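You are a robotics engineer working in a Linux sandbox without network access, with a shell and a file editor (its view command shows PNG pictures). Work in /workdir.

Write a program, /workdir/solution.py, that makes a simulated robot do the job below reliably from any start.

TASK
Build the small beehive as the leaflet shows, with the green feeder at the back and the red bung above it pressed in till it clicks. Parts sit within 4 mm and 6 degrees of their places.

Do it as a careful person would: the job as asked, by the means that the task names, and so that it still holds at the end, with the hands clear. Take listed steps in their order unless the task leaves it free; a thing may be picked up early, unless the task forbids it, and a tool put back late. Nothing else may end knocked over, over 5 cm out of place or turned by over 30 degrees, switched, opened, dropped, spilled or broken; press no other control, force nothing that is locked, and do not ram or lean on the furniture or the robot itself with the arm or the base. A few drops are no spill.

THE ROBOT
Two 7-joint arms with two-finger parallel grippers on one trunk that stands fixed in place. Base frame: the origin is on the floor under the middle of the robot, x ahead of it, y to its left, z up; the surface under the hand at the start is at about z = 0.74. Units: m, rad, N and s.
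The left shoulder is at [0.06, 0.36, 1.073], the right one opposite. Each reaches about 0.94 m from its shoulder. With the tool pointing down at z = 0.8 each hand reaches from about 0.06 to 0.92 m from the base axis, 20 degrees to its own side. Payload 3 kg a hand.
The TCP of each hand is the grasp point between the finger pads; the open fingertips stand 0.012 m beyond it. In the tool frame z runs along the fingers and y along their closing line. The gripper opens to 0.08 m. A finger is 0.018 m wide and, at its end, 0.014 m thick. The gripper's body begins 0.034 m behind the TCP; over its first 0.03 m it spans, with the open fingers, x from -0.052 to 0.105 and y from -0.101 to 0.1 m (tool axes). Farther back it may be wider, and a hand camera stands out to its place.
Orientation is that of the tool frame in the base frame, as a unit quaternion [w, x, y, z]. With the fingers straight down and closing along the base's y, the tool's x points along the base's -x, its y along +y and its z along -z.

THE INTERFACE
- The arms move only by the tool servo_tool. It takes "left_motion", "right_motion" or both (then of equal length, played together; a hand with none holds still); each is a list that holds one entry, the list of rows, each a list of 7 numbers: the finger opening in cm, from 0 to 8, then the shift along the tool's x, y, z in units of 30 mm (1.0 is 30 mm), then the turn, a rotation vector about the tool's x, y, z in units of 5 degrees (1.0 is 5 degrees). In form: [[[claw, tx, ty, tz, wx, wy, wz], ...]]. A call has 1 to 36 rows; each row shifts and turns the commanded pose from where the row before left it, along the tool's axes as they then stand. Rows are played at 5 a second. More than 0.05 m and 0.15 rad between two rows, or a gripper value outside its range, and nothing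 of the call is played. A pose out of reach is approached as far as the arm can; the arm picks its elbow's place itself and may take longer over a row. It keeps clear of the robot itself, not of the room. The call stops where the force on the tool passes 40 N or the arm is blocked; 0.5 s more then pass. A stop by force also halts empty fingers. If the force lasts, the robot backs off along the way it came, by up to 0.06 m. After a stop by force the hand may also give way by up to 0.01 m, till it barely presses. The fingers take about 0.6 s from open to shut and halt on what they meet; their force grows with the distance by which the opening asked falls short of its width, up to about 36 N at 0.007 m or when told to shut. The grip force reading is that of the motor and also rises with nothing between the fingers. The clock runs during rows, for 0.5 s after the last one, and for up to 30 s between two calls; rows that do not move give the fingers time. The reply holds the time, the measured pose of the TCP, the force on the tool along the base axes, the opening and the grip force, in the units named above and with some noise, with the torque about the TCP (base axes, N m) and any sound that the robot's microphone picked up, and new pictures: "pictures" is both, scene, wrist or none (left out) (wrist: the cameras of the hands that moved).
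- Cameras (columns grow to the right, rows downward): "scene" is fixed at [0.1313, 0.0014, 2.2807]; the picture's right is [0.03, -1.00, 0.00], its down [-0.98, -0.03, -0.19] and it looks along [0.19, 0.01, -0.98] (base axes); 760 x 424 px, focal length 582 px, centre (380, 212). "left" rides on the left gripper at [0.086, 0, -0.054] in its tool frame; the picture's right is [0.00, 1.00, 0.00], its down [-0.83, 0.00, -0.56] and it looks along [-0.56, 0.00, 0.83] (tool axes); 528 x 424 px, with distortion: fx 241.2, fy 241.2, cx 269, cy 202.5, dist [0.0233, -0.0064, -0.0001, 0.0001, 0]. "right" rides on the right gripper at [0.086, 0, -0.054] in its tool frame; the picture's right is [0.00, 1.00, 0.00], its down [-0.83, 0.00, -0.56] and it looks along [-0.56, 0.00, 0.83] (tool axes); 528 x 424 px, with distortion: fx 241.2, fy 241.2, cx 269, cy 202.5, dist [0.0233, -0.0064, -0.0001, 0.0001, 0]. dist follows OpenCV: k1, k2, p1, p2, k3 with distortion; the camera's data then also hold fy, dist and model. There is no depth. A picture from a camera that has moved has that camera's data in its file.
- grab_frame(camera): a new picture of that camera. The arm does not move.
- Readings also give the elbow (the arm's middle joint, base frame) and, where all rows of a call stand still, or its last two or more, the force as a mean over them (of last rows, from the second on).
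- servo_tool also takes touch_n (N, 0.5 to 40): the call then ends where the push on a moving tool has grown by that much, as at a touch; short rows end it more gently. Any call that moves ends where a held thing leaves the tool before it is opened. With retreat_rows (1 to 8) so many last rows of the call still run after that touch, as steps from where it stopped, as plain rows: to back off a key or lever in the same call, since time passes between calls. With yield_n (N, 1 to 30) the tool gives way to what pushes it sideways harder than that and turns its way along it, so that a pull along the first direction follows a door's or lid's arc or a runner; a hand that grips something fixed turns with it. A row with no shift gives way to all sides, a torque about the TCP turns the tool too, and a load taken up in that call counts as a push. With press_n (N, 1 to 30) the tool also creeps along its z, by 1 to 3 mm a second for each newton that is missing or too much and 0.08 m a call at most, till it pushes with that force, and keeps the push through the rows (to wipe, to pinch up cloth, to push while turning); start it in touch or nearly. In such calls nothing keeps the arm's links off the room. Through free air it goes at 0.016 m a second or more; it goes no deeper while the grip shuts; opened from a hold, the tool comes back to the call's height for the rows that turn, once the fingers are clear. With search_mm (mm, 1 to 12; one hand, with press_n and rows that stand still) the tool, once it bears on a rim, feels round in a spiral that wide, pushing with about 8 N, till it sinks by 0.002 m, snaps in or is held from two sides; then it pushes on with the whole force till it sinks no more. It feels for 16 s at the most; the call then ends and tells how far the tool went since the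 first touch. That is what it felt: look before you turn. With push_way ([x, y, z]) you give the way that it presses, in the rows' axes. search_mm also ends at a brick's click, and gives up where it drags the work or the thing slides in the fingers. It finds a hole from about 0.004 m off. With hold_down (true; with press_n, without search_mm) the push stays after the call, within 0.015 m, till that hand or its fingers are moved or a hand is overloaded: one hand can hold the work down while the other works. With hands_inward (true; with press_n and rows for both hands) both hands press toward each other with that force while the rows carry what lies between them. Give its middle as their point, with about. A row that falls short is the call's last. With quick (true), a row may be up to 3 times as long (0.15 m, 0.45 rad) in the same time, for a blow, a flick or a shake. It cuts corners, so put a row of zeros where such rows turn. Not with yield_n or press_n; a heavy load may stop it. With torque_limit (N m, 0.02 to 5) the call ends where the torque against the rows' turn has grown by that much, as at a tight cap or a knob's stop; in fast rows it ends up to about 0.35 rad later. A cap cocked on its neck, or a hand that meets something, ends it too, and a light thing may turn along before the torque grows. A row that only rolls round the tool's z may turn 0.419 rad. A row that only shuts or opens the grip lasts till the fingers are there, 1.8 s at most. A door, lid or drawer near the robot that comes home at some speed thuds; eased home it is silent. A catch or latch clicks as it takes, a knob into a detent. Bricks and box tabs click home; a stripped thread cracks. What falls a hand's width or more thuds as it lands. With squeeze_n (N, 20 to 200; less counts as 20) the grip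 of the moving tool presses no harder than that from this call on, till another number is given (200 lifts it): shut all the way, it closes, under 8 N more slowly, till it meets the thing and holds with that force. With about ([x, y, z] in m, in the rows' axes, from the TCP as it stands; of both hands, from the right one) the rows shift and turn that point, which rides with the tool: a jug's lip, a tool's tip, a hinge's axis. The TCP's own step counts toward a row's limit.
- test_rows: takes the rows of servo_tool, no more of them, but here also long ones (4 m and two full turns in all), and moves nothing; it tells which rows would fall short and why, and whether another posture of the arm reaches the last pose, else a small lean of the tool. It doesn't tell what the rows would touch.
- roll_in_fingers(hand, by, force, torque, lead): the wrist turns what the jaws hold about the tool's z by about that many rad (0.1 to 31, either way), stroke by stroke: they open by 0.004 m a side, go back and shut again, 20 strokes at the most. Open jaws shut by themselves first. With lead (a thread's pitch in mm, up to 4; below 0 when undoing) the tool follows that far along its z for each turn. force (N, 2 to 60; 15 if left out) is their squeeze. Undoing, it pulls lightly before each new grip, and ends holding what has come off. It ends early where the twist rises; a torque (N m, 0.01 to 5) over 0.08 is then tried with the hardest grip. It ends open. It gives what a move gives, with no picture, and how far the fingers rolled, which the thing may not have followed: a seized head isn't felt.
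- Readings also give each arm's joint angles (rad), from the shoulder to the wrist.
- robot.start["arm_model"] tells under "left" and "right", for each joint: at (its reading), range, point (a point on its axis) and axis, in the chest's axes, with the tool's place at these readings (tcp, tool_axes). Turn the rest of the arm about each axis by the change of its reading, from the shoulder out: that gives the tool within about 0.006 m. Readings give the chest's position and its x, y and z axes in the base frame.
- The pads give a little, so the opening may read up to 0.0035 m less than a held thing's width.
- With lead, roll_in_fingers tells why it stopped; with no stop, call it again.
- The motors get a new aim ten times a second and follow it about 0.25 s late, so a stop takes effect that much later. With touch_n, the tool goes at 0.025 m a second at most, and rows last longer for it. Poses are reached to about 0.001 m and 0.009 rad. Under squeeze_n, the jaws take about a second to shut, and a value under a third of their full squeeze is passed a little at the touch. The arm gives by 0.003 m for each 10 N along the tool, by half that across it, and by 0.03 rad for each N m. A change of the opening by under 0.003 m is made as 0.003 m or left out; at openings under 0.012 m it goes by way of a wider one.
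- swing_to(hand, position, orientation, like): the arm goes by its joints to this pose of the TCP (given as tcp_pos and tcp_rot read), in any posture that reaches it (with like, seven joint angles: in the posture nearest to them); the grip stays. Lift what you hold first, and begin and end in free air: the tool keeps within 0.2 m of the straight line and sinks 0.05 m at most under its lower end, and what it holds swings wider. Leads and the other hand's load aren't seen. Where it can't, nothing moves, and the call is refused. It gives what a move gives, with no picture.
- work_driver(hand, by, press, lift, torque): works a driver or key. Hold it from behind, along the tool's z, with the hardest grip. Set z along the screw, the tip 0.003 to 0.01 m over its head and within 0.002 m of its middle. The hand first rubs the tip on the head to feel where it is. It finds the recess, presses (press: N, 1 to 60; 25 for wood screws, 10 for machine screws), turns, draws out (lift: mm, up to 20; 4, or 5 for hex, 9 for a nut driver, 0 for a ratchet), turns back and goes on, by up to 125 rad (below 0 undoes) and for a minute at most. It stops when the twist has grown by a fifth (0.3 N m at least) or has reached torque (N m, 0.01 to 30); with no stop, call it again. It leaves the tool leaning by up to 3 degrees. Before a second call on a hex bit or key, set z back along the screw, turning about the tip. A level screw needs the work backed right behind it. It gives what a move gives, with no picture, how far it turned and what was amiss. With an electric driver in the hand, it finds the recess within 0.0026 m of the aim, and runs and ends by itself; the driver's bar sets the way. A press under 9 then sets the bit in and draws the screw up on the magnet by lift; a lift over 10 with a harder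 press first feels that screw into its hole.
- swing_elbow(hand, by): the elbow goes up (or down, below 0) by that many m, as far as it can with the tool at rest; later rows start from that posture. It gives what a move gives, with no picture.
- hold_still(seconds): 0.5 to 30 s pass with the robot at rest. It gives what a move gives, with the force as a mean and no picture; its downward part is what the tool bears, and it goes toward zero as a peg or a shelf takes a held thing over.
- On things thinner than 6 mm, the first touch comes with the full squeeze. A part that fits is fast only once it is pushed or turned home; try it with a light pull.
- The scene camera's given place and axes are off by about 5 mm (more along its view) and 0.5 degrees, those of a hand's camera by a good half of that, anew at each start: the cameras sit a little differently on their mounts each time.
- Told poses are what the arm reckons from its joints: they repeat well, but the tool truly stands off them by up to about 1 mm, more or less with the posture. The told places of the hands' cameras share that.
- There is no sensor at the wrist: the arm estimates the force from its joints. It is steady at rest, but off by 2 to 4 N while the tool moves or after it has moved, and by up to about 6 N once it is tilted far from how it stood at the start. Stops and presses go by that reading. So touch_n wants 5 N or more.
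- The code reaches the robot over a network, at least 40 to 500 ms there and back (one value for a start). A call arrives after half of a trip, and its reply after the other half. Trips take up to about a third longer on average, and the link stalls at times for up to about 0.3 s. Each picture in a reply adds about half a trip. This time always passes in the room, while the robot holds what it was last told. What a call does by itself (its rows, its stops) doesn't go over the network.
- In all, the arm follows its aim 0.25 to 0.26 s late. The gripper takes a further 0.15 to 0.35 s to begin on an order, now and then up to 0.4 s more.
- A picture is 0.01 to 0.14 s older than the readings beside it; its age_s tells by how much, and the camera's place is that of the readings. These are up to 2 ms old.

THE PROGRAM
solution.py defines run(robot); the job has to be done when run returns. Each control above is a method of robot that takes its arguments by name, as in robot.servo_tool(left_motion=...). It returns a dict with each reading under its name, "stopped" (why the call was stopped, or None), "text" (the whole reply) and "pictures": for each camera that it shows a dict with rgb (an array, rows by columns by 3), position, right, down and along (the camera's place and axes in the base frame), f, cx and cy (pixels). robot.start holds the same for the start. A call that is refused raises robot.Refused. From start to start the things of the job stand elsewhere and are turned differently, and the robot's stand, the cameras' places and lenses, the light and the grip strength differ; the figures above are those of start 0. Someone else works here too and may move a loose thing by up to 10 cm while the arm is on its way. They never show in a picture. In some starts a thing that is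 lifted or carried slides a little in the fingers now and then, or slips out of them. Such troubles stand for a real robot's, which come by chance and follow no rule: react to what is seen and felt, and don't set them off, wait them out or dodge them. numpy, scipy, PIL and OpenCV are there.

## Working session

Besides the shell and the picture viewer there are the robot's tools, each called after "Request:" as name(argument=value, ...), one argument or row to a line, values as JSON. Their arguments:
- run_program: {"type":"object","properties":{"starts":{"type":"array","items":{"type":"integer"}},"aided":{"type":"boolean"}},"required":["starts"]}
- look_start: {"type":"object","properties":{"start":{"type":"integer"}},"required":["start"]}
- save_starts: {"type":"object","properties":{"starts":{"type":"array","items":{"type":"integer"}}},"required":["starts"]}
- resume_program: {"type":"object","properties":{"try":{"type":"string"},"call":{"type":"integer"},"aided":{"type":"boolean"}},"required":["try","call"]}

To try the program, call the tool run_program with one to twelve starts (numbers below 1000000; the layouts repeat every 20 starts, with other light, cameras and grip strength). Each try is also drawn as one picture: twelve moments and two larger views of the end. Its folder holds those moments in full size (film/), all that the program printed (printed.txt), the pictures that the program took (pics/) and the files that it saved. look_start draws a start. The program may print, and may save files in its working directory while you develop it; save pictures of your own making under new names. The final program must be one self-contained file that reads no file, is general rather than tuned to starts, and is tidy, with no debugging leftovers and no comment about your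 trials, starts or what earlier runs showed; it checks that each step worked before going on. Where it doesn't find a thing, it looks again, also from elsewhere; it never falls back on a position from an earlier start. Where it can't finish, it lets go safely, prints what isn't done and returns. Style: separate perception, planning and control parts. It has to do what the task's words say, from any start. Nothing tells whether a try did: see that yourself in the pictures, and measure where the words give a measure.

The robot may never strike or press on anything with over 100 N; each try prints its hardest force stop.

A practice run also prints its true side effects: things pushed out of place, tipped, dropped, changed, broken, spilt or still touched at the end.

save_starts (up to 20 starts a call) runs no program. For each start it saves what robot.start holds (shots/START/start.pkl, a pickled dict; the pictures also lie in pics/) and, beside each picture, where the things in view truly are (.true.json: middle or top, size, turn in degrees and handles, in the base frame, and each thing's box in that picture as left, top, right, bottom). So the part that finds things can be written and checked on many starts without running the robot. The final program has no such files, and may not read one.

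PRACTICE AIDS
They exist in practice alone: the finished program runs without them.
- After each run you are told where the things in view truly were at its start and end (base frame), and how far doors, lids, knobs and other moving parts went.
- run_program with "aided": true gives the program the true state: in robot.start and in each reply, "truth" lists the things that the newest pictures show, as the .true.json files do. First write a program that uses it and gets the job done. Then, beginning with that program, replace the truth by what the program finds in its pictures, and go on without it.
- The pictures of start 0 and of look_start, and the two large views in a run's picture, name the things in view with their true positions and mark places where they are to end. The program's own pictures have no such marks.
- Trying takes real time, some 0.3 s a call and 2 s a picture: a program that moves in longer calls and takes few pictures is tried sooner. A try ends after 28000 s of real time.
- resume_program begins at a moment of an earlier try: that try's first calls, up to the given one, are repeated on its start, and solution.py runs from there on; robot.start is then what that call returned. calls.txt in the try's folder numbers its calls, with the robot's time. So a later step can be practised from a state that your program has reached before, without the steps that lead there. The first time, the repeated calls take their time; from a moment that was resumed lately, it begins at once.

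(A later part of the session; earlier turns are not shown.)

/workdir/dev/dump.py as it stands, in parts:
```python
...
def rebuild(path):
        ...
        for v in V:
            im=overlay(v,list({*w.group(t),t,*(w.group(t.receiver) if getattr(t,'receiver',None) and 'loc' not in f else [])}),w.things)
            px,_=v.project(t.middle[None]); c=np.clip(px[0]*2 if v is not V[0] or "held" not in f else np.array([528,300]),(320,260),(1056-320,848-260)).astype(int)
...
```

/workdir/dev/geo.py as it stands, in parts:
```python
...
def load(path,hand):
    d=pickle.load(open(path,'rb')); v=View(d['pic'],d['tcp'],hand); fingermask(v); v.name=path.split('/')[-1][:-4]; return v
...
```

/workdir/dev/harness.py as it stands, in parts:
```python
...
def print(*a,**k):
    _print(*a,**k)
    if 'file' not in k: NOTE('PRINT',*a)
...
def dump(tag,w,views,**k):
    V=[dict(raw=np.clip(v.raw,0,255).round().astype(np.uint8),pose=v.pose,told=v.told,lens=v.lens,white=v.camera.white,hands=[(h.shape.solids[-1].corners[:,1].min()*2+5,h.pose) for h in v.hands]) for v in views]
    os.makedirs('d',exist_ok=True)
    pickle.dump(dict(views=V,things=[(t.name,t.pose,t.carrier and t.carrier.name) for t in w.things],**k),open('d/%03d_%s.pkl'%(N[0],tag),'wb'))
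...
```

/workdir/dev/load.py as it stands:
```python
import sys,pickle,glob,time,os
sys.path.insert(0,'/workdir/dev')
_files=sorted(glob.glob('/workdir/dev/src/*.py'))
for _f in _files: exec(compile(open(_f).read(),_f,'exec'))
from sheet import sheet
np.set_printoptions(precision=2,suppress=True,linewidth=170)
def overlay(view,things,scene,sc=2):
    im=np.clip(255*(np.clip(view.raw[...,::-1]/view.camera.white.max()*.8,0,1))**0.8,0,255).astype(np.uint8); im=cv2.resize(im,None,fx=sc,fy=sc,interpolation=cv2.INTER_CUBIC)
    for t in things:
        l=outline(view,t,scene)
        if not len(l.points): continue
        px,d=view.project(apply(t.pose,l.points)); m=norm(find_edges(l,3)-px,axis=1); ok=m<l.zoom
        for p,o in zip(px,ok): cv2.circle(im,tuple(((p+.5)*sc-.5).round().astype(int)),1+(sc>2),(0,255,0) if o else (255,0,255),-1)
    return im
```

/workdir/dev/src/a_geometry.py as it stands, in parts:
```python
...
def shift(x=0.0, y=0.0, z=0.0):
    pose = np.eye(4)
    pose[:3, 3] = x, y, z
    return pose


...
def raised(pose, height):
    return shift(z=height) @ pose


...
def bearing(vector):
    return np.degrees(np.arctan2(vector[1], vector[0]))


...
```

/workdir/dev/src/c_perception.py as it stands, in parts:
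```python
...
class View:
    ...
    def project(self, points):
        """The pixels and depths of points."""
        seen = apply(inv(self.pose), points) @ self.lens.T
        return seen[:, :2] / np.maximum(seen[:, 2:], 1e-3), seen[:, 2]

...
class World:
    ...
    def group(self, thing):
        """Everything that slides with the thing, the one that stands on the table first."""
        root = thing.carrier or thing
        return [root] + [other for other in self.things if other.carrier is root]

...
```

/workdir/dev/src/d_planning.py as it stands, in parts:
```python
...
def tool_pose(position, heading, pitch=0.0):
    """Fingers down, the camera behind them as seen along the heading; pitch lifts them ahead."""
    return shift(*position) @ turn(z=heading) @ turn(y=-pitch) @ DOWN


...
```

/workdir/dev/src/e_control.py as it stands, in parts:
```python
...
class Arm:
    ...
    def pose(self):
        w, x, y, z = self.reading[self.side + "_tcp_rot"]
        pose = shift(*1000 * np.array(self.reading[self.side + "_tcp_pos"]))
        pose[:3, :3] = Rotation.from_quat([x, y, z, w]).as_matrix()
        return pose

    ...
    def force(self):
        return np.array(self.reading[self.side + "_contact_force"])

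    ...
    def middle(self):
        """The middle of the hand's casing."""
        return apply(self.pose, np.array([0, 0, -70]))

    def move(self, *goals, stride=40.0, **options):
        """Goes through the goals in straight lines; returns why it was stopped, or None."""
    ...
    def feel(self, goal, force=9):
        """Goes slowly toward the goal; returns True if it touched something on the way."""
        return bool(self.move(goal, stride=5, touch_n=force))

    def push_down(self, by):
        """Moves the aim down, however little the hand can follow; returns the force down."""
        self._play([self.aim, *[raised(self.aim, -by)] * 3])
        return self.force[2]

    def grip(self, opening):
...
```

View /workdir/v/a.png

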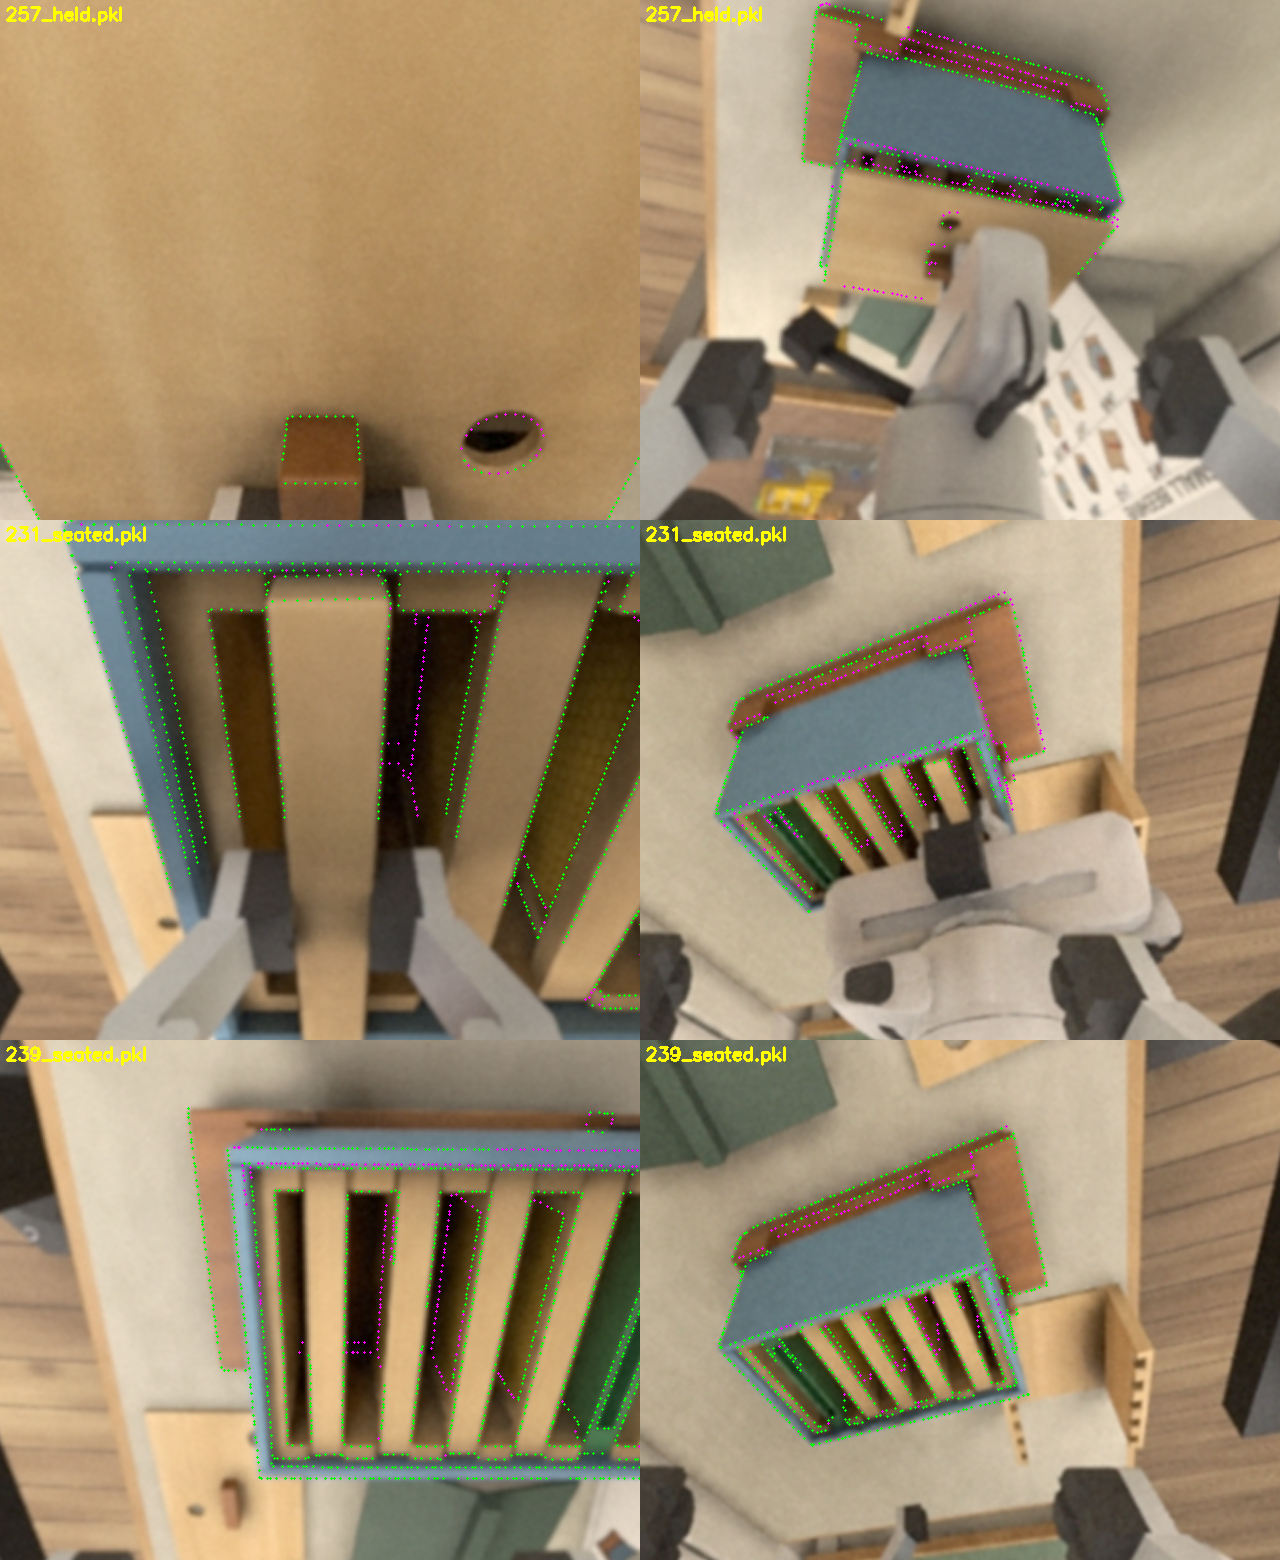

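```bash
cd /workdir; ls runs; for r in runs/01[2-5]*; do echo "$r: seized $(grep -c 'seized\|^ *[0-9]* *[0-9]* plan' $r/log.txt) $(grep -h 'left the tool\|slipped\|closed to' $r/log.txt | cut -c1-150 | sed 's/stopped in row//; s/(.* hand)//' | tr '\n' '|')"; done
```

```text
002_start3
003_start3
004_start3
005_start3
006_start3
007_start3
008_start3
009_start3
010_start3
011_start0
011_start1
012_start11
012_start13
012_start14
012_start15
012_start18
012_start2
012_start4
012_start5
012_start6
012_start7
013_start0
014_start0
014_start1
014_start2
014_start5
014_start6
014_start7
015_start0
015_start1
015_start2
015_start3
015_start5
015_start6
015_start7
015_start8
runs/012_start11: seized  
runs/012_start13: seized  
runs/012_start14: seized  
runs/012_start15: seized  
runs/012_start18: seized  
runs/012_start2: seized  
runs/012_start4: seized  
runs/012_start5: seized  
runs/012_start6: seized  
runs/012_start7: seized  
runs/013_start0: seized 4 
runs/014_start0: seized 9 
runs/014_start1: seized 3 103  200   stop left  6 : the held thing left the tool; the commanded pose is now the measured one [0.4253, 0.3485, 0.8576] [|103  200 PRINT Trouble: the feeder slipped out of the fingers.|103  200 PRINT Stopped: the feeder slipped out of the fingers. Not done: feeder, comb frame, comb frame, comb frame, comb frame, crown board, bung, qu|
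runs/014_start2: seized 1 
runs/014_start5: seized 8 225  521   stop left  7 : the held thing left the tool; the commanded pose is now the measured one [0.5053, -0.0662, 0.7852] |225  521 PRINT Trouble: the crown board slipped out of the fingers.|225  521 PRINT Stopped: the crown board slipped out of the fingers. Not done: crown board, bung, queen cage, roof.|
runs/014_start6: seized 8 322  660 PRINT Trouble: the fingers closed to 0 mm at the crown board.|322  660 PRINT Stopped: the fingers closed to 0 mm at the crown board. Not done: crown board, bung, queen cage, roof.|
runs/014_start7: seized 7 
runs/015_start0: seized 32  42  101 PRINT Trouble: the fingers closed to 0 mm at the entrance block.|
runs/015_start1: seized 15 126  235   stop left  7 : the held thing left the tool [0.5516, 0.1933, 1.0022] [-1.2, -1.3, -1.1] []|126  235 PRINT Trouble: the comb frame slipped out of the fingers.|
runs/015_start2: seized 34 333  573   stop right  7 : the held thing left the tool [0.4387, -0.1997, 0.7854] [-1.5, -0.7, -1.0] []|333  573 PRINT Trouble: the bung slipped out of the fingers.|415  742 PRINT Stopped: the bung slipped out of the fingers. Not done: bung, queen cage, roof.|
runs/015_start3: seized 24 
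runs/015_start5: seized 33  74  184   stop left  10 : the held thing left the tool [0.7574, 0.4263, 0.9483] [-0.6, 0.5, -0.6] ['heard: thud']| 74  184 PRINT Trouble: the body slipped out of the fingers.|
runs/015_start6: seized 20 209  418   stop left  7 : the held thing left the tool [0.5067, 0.2424, 0.8606] [-0.2, 1.1, 0.0] []|209  418 PRINT Trouble: the comb frame slipped out of the fingers.|379  712   stop right  30 : the held thing left the tool [0.4788, -0.1831, 0.7978] [-1.1, 0.3, -0.4] []|379  712 PRINT Stopped: the crown board slipped out of the fingers. Not done: crown board, bung, queen cage, roof.|
runs/015_start7: seized 31  72  182 PRINT Trouble: the fingers closed to 0 mm at the body.|
runs/015_start8: seized 10 grep: runs/012_start11/log.txt: No such file or directory
grep: runs/012_start11/log.txt: No such file or directory
grep: runs/012_start13/log.txt: No such file or directory
grep: runs/012_start13/log.txt: No such file or directory
grep: runs/012_start14/log.txt: No such file or directory
grep: runs/012_start14/log.txt: No such file or directory
grep: runs/012_start15/log.txt: No such file or directory
grep: runs/012_start15/log.txt: No such file or directory
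grep: runs/012_start18/log.txt: No such file or directory
grep: runs/012_start18/log.txt: No such file or directory
grep: runs/012_start2/log.txt: No such file or directory
grep: runs/012_start2/log.txt: No such file or directory
grep: runs/012_start4/log.txt: No such file or directory
grep: runs/012_start4/log.txt: No such file or directory
grep: runs/012_start5/log.txt: No such file or directory
grep: runs/012_start5/log.txt: No such file or directory
grep: runs/012_start6/log.txt: No such file or directory
grep: runs/012_start6/log.txt: No such file or directory
grep: runs/012_start7/log.txt: No such file or directory
grep: runs/012_start7/log.txt: No such file or directory
```

```bash
cd /workdir; python dev/slips.py runs/015_* | cut -c1-200; cat dev/t_held.py
```

```text
runs/015_start0
   ('left', 'bung') 375:[1.-1.10.] t0 382:[1.-0.10.] t3 393:[1.-0.9.] t5
runs/015_start1
runs/015_start2
   ('left', 'comb frame') 123:[1.1.42.] t0 129:[1.0.46.] t1
   ('right', 'bung') 264:[2.-0.11.] t0 273:[2.-0.11.] t2 279:[2.-0.12.] t4 281:[2.-1.11.] t6 282:[2.-0.10.] t10 284:[3.0.10.] t15 305:[2.-0.8.] t17 311:[2.-0.9.] t3
   ('right', 'bung') 333:[-0.11.32.] t51
   ('right', 'bung') 408:[-0.-1.8.] t52 415:[-0.0.14.] t79
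runs/015_start3
   ('right', 'bung') 295:[-4.0.11.] t0 315:[-3.0.10.] t1 317:[-3.0.8.] t1
   ('right', 'bung') 374:[-5.0.10.] t0 387:[-4.0.10.] t28 388:[-6.0.9.] t5
   ('right', 'bung') 409:[-5.0.9.] t0 428:[-5.0.9.] t22 429:[-6.1.9.] t6 432:[-5.-1.9.] t41
runs/015_start5
   ('left', 'feeder') 118:[-0.0.42.] t0 120:[1.-0.48.] t0
   ('left', 'comb frame') 226:[1.0.43.] t0 228:[1.1.50.] t0
   ('left', 'crown board') 256:[1.1.8.] t0 264:[1.-1.8.] t2 271:[0.-0.8.] t0 272:[1.-0.8.] t2 279:[1.-0.8.] t0 280:[1.-1.7.] t2 283:[1.-0.10.] t2 287:[2.-0.10.] t0
   ('right', 'queen cage') 382:[1.0.27.] t0 392:[1.-0.27.] t11 394:[1.0.28.] t13
runs/015_start6
   ('left', 'body') 79:[-0.65.38.] t1 81:[1.64.47.] t0
   ('right', 'crown board') 326:[2.0.9.] t0 379:[1.-0.47.] t0
runs/015_start7
runs/015_start8
   ('left', 'entrance block') 74:[-4.0.12.] t0 75:[-4.-0.12.] t3 79:[-3.0.13.] t10 82:[-3.0.12.] t0 85:[-4.0.12.] t2 86:[-4.0.11.] t7 92:[-4.0.12.] t11 97:[-4.0.11.] t6 98:[-5.0.12.] t12
   ('left', 'entrance block') 152:[-5.0.2.] t13 153:[-5.0.2.] t11 157:[-5.-0.3.] t8 158:[-5.-1.2.] t10 163:[-5.-0.2.] t3 168:[-5.0.3.] t5
   ('left', 'entrance block') 186:[-25.0.4.] t13 187:[-25.-0.4.] t5 193:[-25.0.4.] t29
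"""refit held dumps starting from the true in-hand pose perturbed; compare with truth"""
import sys; _a=sys.argv[1:]; __name__='x'
exec(open('/workdir/dev/dump.py').read())
M={'floor':'hive floor','body':'hive body','feeder':'frame feeder','bung':'feed bung','roof':'hive roof'}
np.set_printoptions(precision=1)
for run in _a:
    H={h[0]:h for h in pickle.load(open(run+'/hist.pkl','rb'))}; seen={}
    for f in sorted(glob.glob(run+'/d/*_held.pkl')):
        n=int(os.path.basename(f)[:3]); w,V,t,d=rebuild(f)
        if t.pose[2,3]-t.home[2,3]<t.handling.entry*(0.22 if t.handling is FRAME else 1): continue
        seen[t.name]=seen.get(t.name,0)+1
        if t.name in ('body',) or seen[t.name]>(9 if 'comb' in t.name else 3): continue
        T=[x for k in (n-1,n) for x in H[k][2].get('truth',[]) if x['name']==M.get(t.name,t.name)]
        if not T: continue
        c=min((np.array(x['centre'])*1000 for x in T),key=lambda c:norm(c-t.middle)); e0=(t.middle-c)@d['tool'][:3,:3]; t0=time.time()
        if t.handling is FRAME: g=inv(d['tool'])@t.pose; s=np.sign(g[0,0]); g=np.diag([s,-s,-1,1.]); g[:3,3]=0,0,85; t.pose=d['tool']@g
        r=w.measure_held(t,d['tool'],V)
        print(run[-7:],n,t.name[:8],'z%.0f'%(t.pose[2,3]-t.home[2,3]),np.array(r)*100,'old',e0,'new',(t.middle-c)@d['tool'][:3,:3],'tilt %.1f/%d'%(slant(t.pose),min(T,key=lambda x:norm(np.array(x['centre'])*1000-c)).get('tilt',0)),'%.1fs'%(time.time()-t0))
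```

```bash
cd /workdir; for s in 0 2 3 5; do echo == $s; awk '/plan bung/{f=1} f' runs/015_start$s/log.txt | grep -v "track\|TOUCH" | cut -c1-150 | head -22; done
```

```text
== 0
359  644 plan bung ('left', 3.5, array([ 0. ,  0. , 20.5]), 0) 0.3s
363  657 locate bung True 0.83 [ 334.9 -320.7  749.3] 3.1 0.0s
363  657 plan bung ('left', 3.5, array([ 0. ,  0. , 20.5]), 0) 0.3s
367  665 locate bung True 0.88 [ 334.7 -320.8  749.3] -1.7 0.0s
374  677 seized bung 26.2 0.19 0.19
381  693 held bung [67.8 78.6] inhand [-0.9 -0.  -0.7 -0.5 -3.3  0. ] obs [-0.6  0.9  0.2  0.  -0.2 -0.1] 1.0s
383  698   lowered bung [ 0.3 -0.  -5.3  0.3  0.2  0.1] 0
385  698 seat bung [ 0.2  0.4  5.8  1.8 -0.3 -0.1] 0.24 6.22
395  711   stop left None [0.564, 0.1795, 0.9094] [-4.3, 4.8, 24.8] ['heard: snap']
395  711 press [-4.3  4.8 24.8] heard: snap 10
407  724 home bung [-0.   0.2  1.   5.5 -0.6  0.1] 1.79 2.37 0.94
407  724 plan queen cage ('right', 2.2, array([ 0.,  0., 55.]), 0) 0.3s
410  731 locate queen cage True 0.69 [ 328.5 -127.6  766.9] 36.7 0.0s
410  731 plan queen cage ('right', 2.2, array([ 0.,  0., 55.]), 0) 0.3s
414  737 locate queen cage True 0.62 [ 328.4 -127.5  766.9] 30.6 0.0s
414  737 plan queen cage ('right', 2.2, array([ 0.,  0., 55.]), 0) 0.3s
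418  742 locate queen cage True 0.62 [ 328.3 -127.2  766.8] 20.5 0.0s
418  742 plan queen cage ('right', 2.2, array([ 0.,  0., 55.]), 0) 0.3s
422  748 locate queen cage True 0.59 [ 328.1 -127.6  766.8] 27.2 0.0s
422  748 plan queen cage ('right', 2.2, array([ 0.,  0., 55.]), 0) 0.3s
426  754 locate queen cage True 0.71 [ 328.5 -127.3  766.8] 19.8 0.0s
426  754 PRINT Trouble: the queen cage was never twice in the same place.
== 2
245  422 plan bung ('right', 3.0, array([ 0. ,  0. , 22.1]), 12) 0.4s
248  429 locate bung True 0.91 [ 439.8 -197.8  750.3] -11.3 0.1s
248  429 plan bung ('right', 3.0, array([ 0. ,  0. , 22.1]), 12) 0.4s
252  438 locate bung True 0.88 [ 439.7 -197.9  750.2] -20.4 0.1s
252  438 plan bung ('right', 3.0, array([ 0. ,  0. , 22.1]), 12) 0.5s
256  445 locate bung True 0.87 [ 439.7 -197.4  750.1] -17.3 0.1s
263  457 seized bung 26.2 0.55 0.55
271  477 held bung [87.8 82.5] inhand [-2.6 -0.2  1.3  0.1 -1.2  0. ] obs [-0.3  0.3 -0.7  0.1 -0.1 -0. ] 0.8s
273  481   lowered bung [-0.7 -0.2 -4.2  0.  -0.1  0.3] 0
275  481 seat bung [ 0.1 -1.   4.7 -0.6 -0.1 -0.2] 0.78 4.85
294  504 press [-5.2 -1.6 37.5]  19
309  520 held bung [75.8 78.3] inhand [-3.8  0.  -0.9 -0.6 19.5  0. ] obs [-0.   0.4 -0.1  0.1 -0.2 -0.1] 1.1s
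309  520 PRINT Trouble: the bung cannot be seated as it is held.
321  550 landed bung [-0.  -1.5 -2.1  0.9  0.  -0.5] 0.87
321  550 plan bung ('right', 4.4, array([ 0. ,  0. , 20.5]), 0) 0.3s
325  559 locate bung True 0.89 [ 438.9 -199.7  750. ] -21.2 0.0s
332  571 seized bung 26.7 0.41 0.41
333  573   stop right stopped in row 7 (right hand): the held thing left the tool [0.4387, -0.1997, 0.7854] [-1.5, -0.7, -1.0] []
333  573 PRINT Trouble: the bung slipped out of the fingers.
340  584 landed bung [-13.2   0.   -3.2   5.7  -0.7   1.6] 0.71
340  584 plan bung ('right', 4.4, array([ 0. ,  0. , 20.5]), 0) 0.3s
344  591 locate bung True 0.56 [ 425.4 -196.8  750. ] -29.4 0.1s
== 3
284  540 plan bung ('right', 4.7, array([ 0. ,  0. , 23.1]), 24) 0.2s
287  548 locate bung True 0.84 [ 303.9 -404.1  749.8] 3.1 0.0s
294  561 seized bung 26.5 0.81 0.81
300  577 held bung [79.8 77.5] inhand [-0.   0.2 -0.2 -0.4 -0.  -0. ] obs [-0.5 -0.2 -0.2 -0.  -0.   0. ] 1.3s
302  582   lowered bung [ 1.  -0.4 -4.1 -0.   0.   0.2] 0
304  582 seat bung [ 0.8 -0.6  3.8 -0.5 -0.1 -0.3] 0.85 3.94
321  605 press [-9.7 -4.8 39.5]  17
334  620 held bung [81.8 65.2] inhand [ 1.1  0.4 -2.6 -0.  -0.3  0. ] obs [-0.6 -0.1 -0.8 -0.1 -0.1  0.1] 1.3s
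336  625   lowered bung [ 0.5 -0.6 -0.1 -0.1 -0.3 -0. ] 0
338  625 seat bung [-0.4 -0.2  0.1 -0.6 -0.4 -0.1] 0.55 0.25
350  642   stop right stopped in row 3 (right hand): the force on the tool passed its limit at 40 N (the readings are from after the stop) [0.6145, 0.
350  642 press [-2.4  2.4  5.7]  12
351  644 PRINT Trouble: the bung cannot be seated as it is held.
355  662   stop right stopped in row 6 (right hand): the force on the tool passed its limit at 40 N (the readings are from after the stop) [0.3026, -0
362  676 landed bung [-0.9 -0.3  0.4 -1.4 -1.2 -0. ] 0.88
362  676 plan bung ('right', 4.7, array([ 0. ,  0. , 23.1]), 24) 0.3s
366  684 locate bung True 0.85 [ 302.8 -404.   749.8] 4.3 0.0s
373  697 seized bung 26.2 0.31 0.31
379  713 held bung [82.  59.5] inhand [ 0.9  0.7 -1.2 -0.3 -0.3 -0.1] obs [-0.2  0.  -0.4 -0.1 -0.1  0.1] 1.1s
381  718   lowered bung [ 3.5 -0.4 -6.9  0.  -0.4 -0.3] 0
385  720 held bung [83.1 62.8] inhand [  5.2   0.1   1.5   0.2 -22.4  -0.1] obs [-0.  -0.2  0.  -0.  -0.1  0. ] 1.1s
385  720 PRINT Trouble: the bung cannot be seated as it is held.
== 5
297  627 plan bung ('right', 3.1, array([ 0. ,  0. , 22.1]), 12) 0.4s
300  636 locate bung True 0.88 [ 397.4 -216.2  749.6] -9.0 0.1s
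300  636 plan bung ('right', 3.0, array([ 0. ,  0. , 22.1]), 12) 0.4s
304  646 locate bung True 0.9 [ 397.4 -216.3  749.5] 2.0 0.0s
304  646 plan bung ('right', 3.1, array([ 0. ,  0. , 22.1]), 12) 0.4s
308  655 locate bung True 0.9 [ 397.4 -216.2  749.5] 10.2 0.1s
308  655 plan bung ('right', 3.1, array([ 0. ,  0. , 22.1]), 12) 0.4s
312  664 locate bung True 0.9 [ 397.4 -216.   749.4] 5.1 0.0s
312  664 plan bung ('right', 3.1, array([ 0. ,  0. , 22.1]), 12) 0.4s
316  673 locate bung True 0.89 [ 397.3 -215.9  749.4] 1.3 0.0s
323  687 seized bung 26.1 0.7 0.7
331  710 held bung [73.9 78.8] inhand [-2.7 -0.   0.8 -0.2 -1.7  0. ] obs [0.6 0.1 0.  0.1 0.1 0. ] 1.0s
333  715   lowered bung [-1.6 -0.1 -3.8  0.   0.1 -0.1] 0
335  715 seat bung [-1.3 -1.6  5.4 -7.2  2.9  0.1] 0.96 7.22
352  743   stop right None [0.6913, 0.1321, 0.9089] [-4.4, -1.6, 27.9] ['heard: snap']
352  743 press [-4.4 -1.6 27.9] heard: snap 17
367  764 home bung [-0.2  0.  -0.7 -1.2 -1.1 -0.2] 0.76 -0.29 0.93
367  764 plan queen cage ('right', 3.5, array([ 0.,  0., 55.]), 0) 0.3s
370  772 locate queen cage True 0.66 [ 564.  -306.   767.2] 45.1 0.0s
370  772 plan queen cage ('right', 3.5, array([ 0.,  0., 55.]), 0) 0.3s
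374  779 locate queen cage True 0.61 [ 563.4 -305.7  767.2] 41.7 0.0s
381  793 seized queen cage 22.2 0.44 0.44
```

```bash
cd /workdir; cat > dev/seq.py <<'E'
"""seq.py run side first last names... : readings and truth per call"""
import sys,pickle,numpy as np
from scipy.spatial.transform import Rotation as R
np.set_printoptions(precision=1,suppress=True,linewidth=200)
run,side,a,b=sys.argv[1:5]
for n,name,r,held in pickle.load(open(run+'/hist.pkl','rb')):
    if not int(a)<=n<=int(b) or side+'_tcp_pos' not in r: continue
    T=[t for t in r.get('truth') or [] if t['name'] in sys.argv[5:]]
    print(n,np.array(r[side+'_tcp_pos'])*1000,np.array(r[side+'_contact_force']),round(r[side+'_gripper_width']*1000,1),*['%s y%d t%d'%((np.array(t['centre'])*1000).astype(int),t['yaw'],t.get('tilt',0)) for t in T])
E
python dev/seq.py runs/015_start2 right 272 296 'feed bung' 'crown board'; python dev/seq.py runs/015_start3 right 302 325 'feed bung' 'crown board'; python dev/seq.py runs/015_start5 right 333 353 'feed bung' 'crown board' | awk 'NR%2'
```

```text
272 [683.2 116.4 921.6] [-0.9  0.3  1.3] 26.2 [619 151 900] y-92 t0 [684 117 910] y86 t1
273 [683.4 116.9 916.3] [-1.7  0.5  2. ] 26.2 [619 151 901] y-92 t0 [684 117 905] y86 t2
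276 [683.5 116.9 916.3] [-1.3  0.7  4.2] 26.2 [619 151 900] y-92 t0 [684 117 905] y86 t2
277 [683.5 116.9 916.3] [-2.3 -0.1  7.5] 26.2 [619 151 900] y-92 t0 [684 117 905] y86 t2
278 [683.5 116.9 916.3] [-2.7 -0.6  8.9] 26.2 [619 151 900] y-92 t0 [684 117 905] y86 t2
279 [683.9 117.2 915.9] [-2.2  0.  11. ] 26.2 [619 151 900] y-92 t0 [684 117 904] y87 t4
280 [684.1 117.1 915.7] [-0.7  0.6 12.6] 26.2 [619 151 900] y-92 t0 [684 117 904] y87 t4
281 [684.4 117.5 915.2] [-0.9  1.  13.6] 26.2 [619 151 900] y-92 t0 [685 117 904] y87 t6
282 [684.9 118.1 914.2] [ 0.4  3.6 15.8] 26.2 [619 151 900] y-92 t0 [685 118 904] y87 t10
283 [685.1 118.3 913.8] [ 1.1  3.2 17.1] 26.2 [619 151 900] y-92 t0 [685 118 903] y87 t11
284 [685.6 118.4 913.1] [ 2.5  3.6 18.4] 26.2 [619 151 900] y-92 t0 [685 118 903] y88 t15
285 [685.6 118.4 913. ] [ 1.8  3.2 20. ] 26.2 [619 151 900] y-92 t0 [685 118 903] y88 t15
286 [685.6 118.4 912.9] [ 1.7  3.  21.3] 26.2 [619 151 900] y-92 t0 [685 118 903] y88 t15
287 [686.  118.8 912.3] [ 1.3  2.9 23.7] 26.2 [619 151 900] y-92 t0 [686 118 902] y88 t16
288 [685.9 118.8 912.3] [-0.5  1.5 26. ] 26.2 [619 151 900] y-92 t0 [686 118 902] y88 t16
289 [685.9 118.8 912.1] [-1.2  1.1 27.4] 26.2 [619 151 900] y-92 t0 [686 118 902] y88 t16
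290 [685.8 118.7 911.9] [-2.   0.8 29.7] 26.2 [619 151 900] y-92 t0 [686 118 902] y88 t16
291 [685.8 118.7 911.8] [-2.7  0.1 31.6] 26.2 [619 151 900] y-92 t0 [686 118 902] y88 t16
292 [685.8 118.7 911.8] [-3.3 -0.3 33. ] 26.2 [619 151 900] y-92 t0 [686 118 902] y88 t16
293 [685.9 118.7 911.6] [-4.5 -1.1 36. ] 26.2 [619 151 900] y-92 t0 [686 118 902] y88 t16
294 [685.9 118.7 911.6] [-5.2 -1.6 37.5] 26.2 [619 151 900] y-92 t0 [686 118 902] y88 t16
295 [685.9 118.8 911.6] [-4.4 -1.  34.6] 26.2 [619 151 900] y-92 t0 [686 118 902] y88 t16
296 [686.  118.8 911.5] [-3.4 -0.3 31.7] 26.4 [619 151 900] y-92 t0 [686 118 902] y88 t16
302 [615.   15.3 916.1] [-0.4  4.   2.5] 26.5 [548  45 901] y-91 t0 [616  15 904] y-171 t0
305 [615.1  15.3 916.1] [-0.4  3.4  5. ] 26.5 [548  45 901] y-91 t0 [616  15 904] y-171 t0
306 [615.1  15.3 916.1] [-1.8  2.2  8.9] 26.5 [548  45 901] y-91 t0 [616  15 904] y-171 t0
307 [615.1  15.4 916.1] [-2.3  1.7 10.8] 26.5 [548  45 901] y-91 t0 [616  15 904] y-171 t0
308 [615.1  15.4 916.1] [-3.1  0.7 14.6] 26.5 [548  45 901] y-91 t0 [616  15 904] y-171 t0
309 [615.1  15.5 916. ] [-3.6  0.1 16.5] 26.5 [548  45 901] y-91 t0 [616  15 904] y-171 t1
310 [615.2  15.5 915.6] [-4.3 -0.4 18. ] 26.5 [548  45 901] y-91 t0 [616  15 904] y-171 t1
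311 [615.4  15.4 914.9] [-5.  -2.1 20.8] 26.5 [548  45 900] y-91 t0 [616  15 903] y-171 t1
312 [615.4  15.5 914.9] [-4.6 -2.2 21.1] 26.5 [548  46 900] y-91 t0 [616  15 903] y-171 t1
313 [615.3  15.5 912.9] [-7.5 -2.5 22.1] 26.5 [548  46 900] y-91 t0 [616  15 902] y-172 t1
314 [615.4  15.6 912.8] [-7.8 -3.2 23.5] 26.5 [549  46 900] y-91 t0 [616  15 902] y-172 t1
315 [615.2  15.9 912.1] [-7.4 -3.2 27.3] 26.5 [549  46 900] y-91 t0 [616  15 902] y-172 t1
316 [615.3  15.8 911.5] [-6.2 -1.4 28.1] 26.5 [549  46 900] y-91 t0 [616  15 902] y-172 t1
317 [615.4  15.7 909.3] [-7.4 -2.3 28.7] 26.5 [549  46 900] y-91 t0 [616  15 901] y-172 t1
318 [615.5  15.7 909.3] [-7.7 -2.7 30.3] 26.5 [549  46 900] y-91 t0 [616  15 901] y-172 t1
319 [615.5  15.8 909.2] [-8.6 -3.4 33.9] 26.5 [549  46 900] y-91 t0 [616  15 901] y-172 t1
320 [615.5  15.8 909.2] [-9.  -3.9 35.9] 26.5 [549  46 900] y-91 t0 [616  15 901] y-172 t1
321 [615.6  15.8 909.2] [-9.7 -4.8 39.5] 26.5 [549  46 900] y-91 t0 [617  15 901] y-172 t1
322 [615.6  15.8 909.1] [-8.8 -3.5 35.8] 26.5 [549  46 900] y-91 t0 [617  15 901] y-172 t1
323 [615.6  15.9 909.1] [-7.8 -2.3 31.9] 26.5 [549  46 900] y-91 t0 [617  15 901] y-172 t1
324 [615.7  15.9 909.1] [-6.6 -1.4 27.9] 26.5 [549  46 900] y-91 t0 [617  15 901] y-172 t1
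325 [615.7  15.9 909.1] [-5.4  0.1 24.3] 26.5 [549  46 900] y-91 t0 [617  15 901] y-172 t1
333 [690.5 131.3 916. ] [-1.   1.9  1.1] 26.3 [619 152 901] y-82 t0 [689 130 904] y-114 t2
337 [690.8 131.6 915.6] [-0.5  2.3  5.6] 26.3 [619 152 900] y-82 t0 [689 130 904] y-114 t2
339 [690.6 131.5 915. ] [-2.4  0.7  9.4] 26.3 [618 151 900] y-82 t0 [689 131 904] y-114 t1
341 [690.6 131.6 915. ] [-0.6  1.7 13. ] 26.3 [618 151 900] y-82 t0 [689 131 903] y-114 t1
343 [690.6 131.5 915. ] [-1.9  0.6 17.2] 26.3 [618 151 900] y-82 t0 [689 131 903] y-114 t1
345 [690.6 131.5 913.4] [-2.6  0.7 18.8] 26.1 [618 151 900] y-82 t0 [690 131 902] y-113 t1
347 [690.8 131.6 912.9] [-4.8 -0.5 22.4] 26.1 [618 151 900] y-82 t0 [690 131 902] y-113 t1
349 [691.3 132.1 911.8] [-5.4 -1.  24.2] 26.1 [618 151 900] y-82 t0 [690 131 902] y-113 t1
351 [691.4 132.3 911.1] [-4.5 -0.5 28. ] 26.3 [618 151 900] y-82 t0 [690 131 902] y-113 t2
353 [691.3 132.1 908.9] [-3.6 -0.7 25.4] 26.3 [618 151 900] y-82 t0 [690 131 900] y-113 t2
```

```bash
cd /workdir; cat > dev/zoom.py <<'E'
"""zoom.py half scale cols files... : crop of the first view round the part"""
import sys; _a=sys.argv[1:]; __name__='x'
exec(open('/workdir/dev/dump.py').read())
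h,sc,n=map(int,_a[:3]); ims=[]
for f in _a[3:]:
    w,V,t,d=rebuild(f); v=V[0]
    im=overlay(v,list({*w.group(t),t,*(w.group(t.receiver) if getattr(t,'receiver',None) and 'loc' not in f else [])}),w.things,sc)
    c=np.clip(v.project(t.middle[None])[0][0],h,np.subtract(v.size,h)).astype(int)*sc
    im=im[c[1]-h*sc:c[1]+h*sc,c[0]-h*sc:c[0]+h*sc].copy(); cv2.putText(im,f[-27:],(5,20),0,.5,(0,255,255),1); ims.append(im)
while len(ims)%n: ims.append(ims[0]*0)
cv2.imwrite('/workdir/v/a.png',np.vstack([np.hstack(ims[i:i+n]) for i in range(0,len(ims),n)]))
E
python dev/zoom.py 65 4 2 runs/015_start2/d/271_held.pkl runs/015_start5/d/331_held.pkl runs/015_start3/d/300_held.pkl runs/015_start0/d/381_held.pkl
```

```text
(no output)
```

View /workdir/v/a.png

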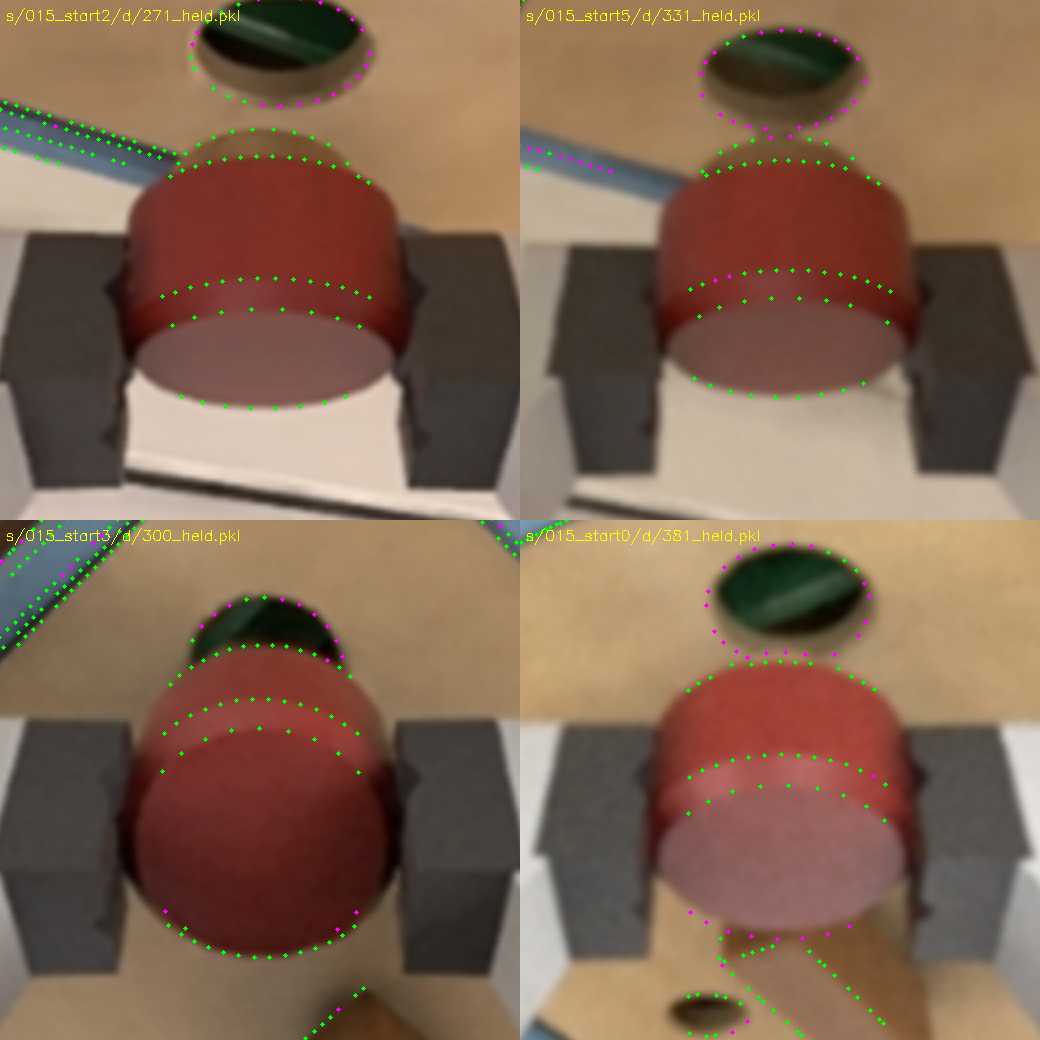

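```bash
cd /workdir; sed -n '270,274p' runs/015_start2/calls.txt | cut -c1-160; cp solution.py dev/sol_harness.py; cat > dev/exp0.py <<'E'
import pickle,glob
for _f in sorted(glob.glob('/workdir/dev/src/*.py')): exec(compile(open(_f).read(),_f,'exec'))
np.set_printoptions(precision=1,suppress=True,linewidth=200)
def mk(robot,side):
    s=pickle.load(open('/workdir/shots/2/start.pkl','rb'))
    for k in ('arm_model','chest position'): robot.start.setdefault(k,s[k])
    a=Arm(robot,side); return a
def st(a,tag,*names):
    T=[t for t in a.reading.get('truth') or [] if t['name'] in names]
    print(tag,a.pose[:3,3],a.force,round(a.width,1),a.heard,*['%s y%d t%d'%((np.array(t['centre'])*1000).round().astype(int),t['yaw'],t.get('tilt',0)) for t in T])
E
cat > solution.py <<'E'
exec(open('/workdir/dev/exp0.py').read())
def run(robot):
    a=mk(robot,'right'); a.opening=0; N=('feed bung','crown board')
    st(a,'start',*N)
    a.feel(raised(a.aim,-8),force=6); st(a,'touch',*N)
    way=(a.pose[:3,:3].T@[0,0,-1]).tolist()
    a.reading=robot.servo_tool(right_motion=[[[0,0,0,0,0,0,0]]*5],press_n=12,search_mm=4,push_way=way,pictures='none'); a.aim=a.pose
    print(a.reading['stopped'], a.reading['time'], [l for l in a.reading['text'].split('\n') if 'search' in l or 'sank' in l or 'felt' in l][:3]); st(a,'search',*N)
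    print(a.reading['text'][:600])
    a.grip(42); st(a,'open',*N)
    a.move(raised(a.aim,35),stride=8); a.grip(0); st(a,'up',*N)
    goal=tool_pose((686.1,118.6,930),bearing(a.pose[:2,1])-90)
    a.move(goal); a.feel(raised(goal,-10),force=6); st(a,'touch',*N)
    for i in range(16):
        a.push_down(1.5); st(a,'push',*N)
        if a.heard or a.force[2]>36: break
    a.move(raised(a.aim,40),stride=5); st(a,'end',*N)
E
```

```text
270 477.4 s grab_frame
271 477.6 s grab_frame
272 480.0 s servo_tool
273 481.3 s servo_tool
274 481.4 s grab_frame
```

Request:
resume_program(
  try="runs/015_start2",
  call=272,
  aided=true,
)

```text
start 2: the program ran to its end; ended at 522 s after 19 calls; force stops 0; side effects: none; picture: runs/016_start2/film.png
truly, at the start (base frame, m): hive floor middle [0.602, 0.15, 0.767], turned -92.0 degrees; entrance block middle [0.661, 0.477, 0.748], turned -97.0 degrees; hive body middle [0.881, 0.271, 0.796], turned -101.0 degrees; comb frame middle [0.496, 0.416, 0.793], turned 0.0 degrees; comb frame middle [0.496, 0.382, 0.793], turned 0.0 degrees; comb frame middle [0.496, 0.314, 0.793], turned 0.0 degrees; comb frame middle [0.496, 0.28, 0.793], turned 0.0 degrees; frame feeder middle [0.496, 0.348, 0.793], turned 0.0 degrees; crown board middle [0.451, -0.054, 0.751], turned -3.0 degrees; queen cage middle [0.686, -0.292, 0.767], turned 160.0 degrees; hive roof middle [0.673, -0.07, 0.782], turned -1.0 degrees; feed bung middle [0.441, -0.196, 0.75], turned 116.0 degrees; frame stand middle [0.496, 0.348, 0.789], turned 0.0 degrees; cage block middle [0.52, -0.225, 0.755], turned -90.0 degrees
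truly, at the end (base frame, m): hive floor middle [0.602, 0.149, 0.767], turned -93.0 degrees; entrance block middle [0.525, 0.152, 0.776], turned -92.0 degrees; hive body middle [0.619, 0.148, 0.84], turned -92.0 degrees; comb frame middle [0.654, 0.147, 0.844], turned -92.0 degrees; comb frame middle [0.62, 0.148, 0.844], turned -92.0 degrees; comb frame middle [0.586, 0.15, 0.844], turned -92.0 degrees; comb frame middle [0.552, 0.15, 0.844], turned -92.0 degrees; frame feeder middle [0.688, 0.145, 0.844], turned -92.0 degrees; crown board middle [0.62, 0.149, 0.901], turned -92.0 degrees; queen cage middle [0.686, -0.292, 0.767], turned 160.0 degrees; hive roof middle [0.673, -0.07, 0.782], turned -1.0 degrees; feed bung middle [0.687, 0.117, 0.9], turned 88.0 degrees; frame stand middle [0.496, 0.348, 0.789], turned 0.0 degrees; leaflet middle [0.911, -0.219, 0.873], turned -99.0 degrees; cage block middle [0.52, -0.225, 0.755], turned -90.0 degrees
start [683.4 116.4 921.7] [-0.9  0.3  1.3] 26.2  [619 151 900] y-92 t0 [684 117 910] y86 t1
touch [683.5 116.7 916.3] [-0.7  0.7  2.4] 26.2  [619 151 900] y-92 t0 [684 117 905] y86 t2
None 498.4 []
search [686.2 116.2 911.4] [-4.2 -0.3  9.5] 26.2  [619 148 900] y-92 t0 [687 116 901] y88 t6
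time: 498.4
left_tcp_pos: [0.5512, 0.3294, 1.1037]
left_tcp_rot: [0.084, 0.571, 0.814, -0.059]
left_contact_force: [-0.8, 2.0, -0.2]
left_mean force: [-0.78, 2.48, -0.32]
left_ft_torque: [-0.34, -0.1, 0.15]
left_gripper_width: 0.0796
left_gripper_force: 0.1
left_joint angles: [0.312, -0.237, -0.293, 2.264, 0.145, 1.037, -1.269]
left_elbow: [0.069, 0.3822, 1.3989]
right_tcp_pos: [0.6862, 0.1162, 0.9114]
right_tcp_rot: [0.093, -0.361, 0.927, 0.035]
right_contact_force: [-4.2, -0.3, 9.5]
right_mean force: [-0.2, -0.25, 8.33]
right_ft_torque: [-0.09, -0.11, 0.03]
right_gripper_width: 0.0262
right_
open [686.2 115.9 911.4] [-1.4 -0.2  0.4] 42.2  [619 148 901] y-92 t0 [687 116 901] y88 t6
up [686.4 115.  941.1] [-1.3 -0.4 -0.8] 0.0  [619 148 901] y-92 t0 [687 116 901] y88 t6
touch [686.4 118.5 924.2] [-1.5  0.   2. ] 0.0  [619 148 900] y-92 t0 [687 116 901] y88 t6
push [686.5 118.5 924.2] [-1.8 -0.3  4.4] 0.0  [619 148 900] y-92 t0 [687 116 901] y88 t6
push [686.5 118.5 924.2] [-2.2 -0.6  6. ] 0.0  [619 148 900] y-92 t0 [687 116 901] y88 t6
push [686.5 118.5 924.2] [-3.  -1.4  9. ] 0.0  [619 148 900] y-92 t0 [687 116 901] y88 t6
push [686.5 118.5 924.1] [-3.5 -1.7 10.5] 0.0  [619 148 900] y-92 t0 [687 116 901] y88 t6
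push [686.5 118.5 924.1] [-3.9 -2.1 12.1] 0.0  [619 148 900] y-92 t0 [687 116 901] y88 t6
push [686.5 118.5 924.1] [-4.7 -2.7 15. ] 0.0  [619 148 900] y-92 t0 [687 116 901] y88 t6
push [686.6 118.6 924.1] [-5.  -3.1 16.6] 0.0  [619 148 900] y-92 t0 [687 116 901] y88 t6
push [686.6 118.6 924. ] [-6.1 -3.9 19.6] 0.0  [619 148 900] y-92 t0 [687 116 901] y88 t6
push [686.4 118.4 921.9] [-7.9 -5.1 17.9] 0.0 heard: snap [620 149 900] y-92 t0 [687 117 900] y88 t0
end [686.6 118.2 950. ] [-1.7 -1.1 -1. ] 0.0 heard: snap [620 149 901] y-92 t0 [687 117 900] y88 t0
```

```bash
cd /workdir; cat > solution.py <<'E'
exec(open('/workdir/dev/exp0.py').read())
def run(robot):
    a=mk(robot,'right'); a.opening=0; N=('feed bung',)
    home=a.pose; up=raised(home,40)
    for d in (2.6,2.0,1.4,-2.0):
        g=shift(2.1*(1-d/2.6),1.6*(1-d/2.6))@home
        a.move(g,stride=8); a.feel(raised(g,-8),force=6); st(a,'touch %.1f'%d,*N); low=a.pose
        a.grip(42); a.grip(42); st(a,' open',*N)
        if d==-2.0: break
        c=np.array([t for t in a.reading['truth'] if t['name']=='feed bung'][0]['centre'])*1000
        a.move(raised(a.aim,1)); a.grip(0); a.move(raised(a.aim,8),stride=5); st(a,' regrip',*N)
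        c=np.array([t for t in a.reading['truth'] if t['name']=='feed bung'][0]['centre'])*1000
        home=shift(684-c[0],117-c[1],910-c[2])@a.pose
    a.move(raised(a.aim,35),stride=8); a.grip(0); st(a,'up',*N)
    goal=tool_pose((686.1,118.6,932),bearing(a.pose[:2,1])-90)
    a.move(goal); a.feel(raised(goal,-10),force=6); st(a,'touch',*N)
    for i in range(12):
        a.push_down(2.5); st(a,'push',*N)
        if a.heard or a.force[2]>34: break
    a.move(raised(a.aim,40),stride=5); st(a,'end',*N)
E
```

```text
(no output)
```

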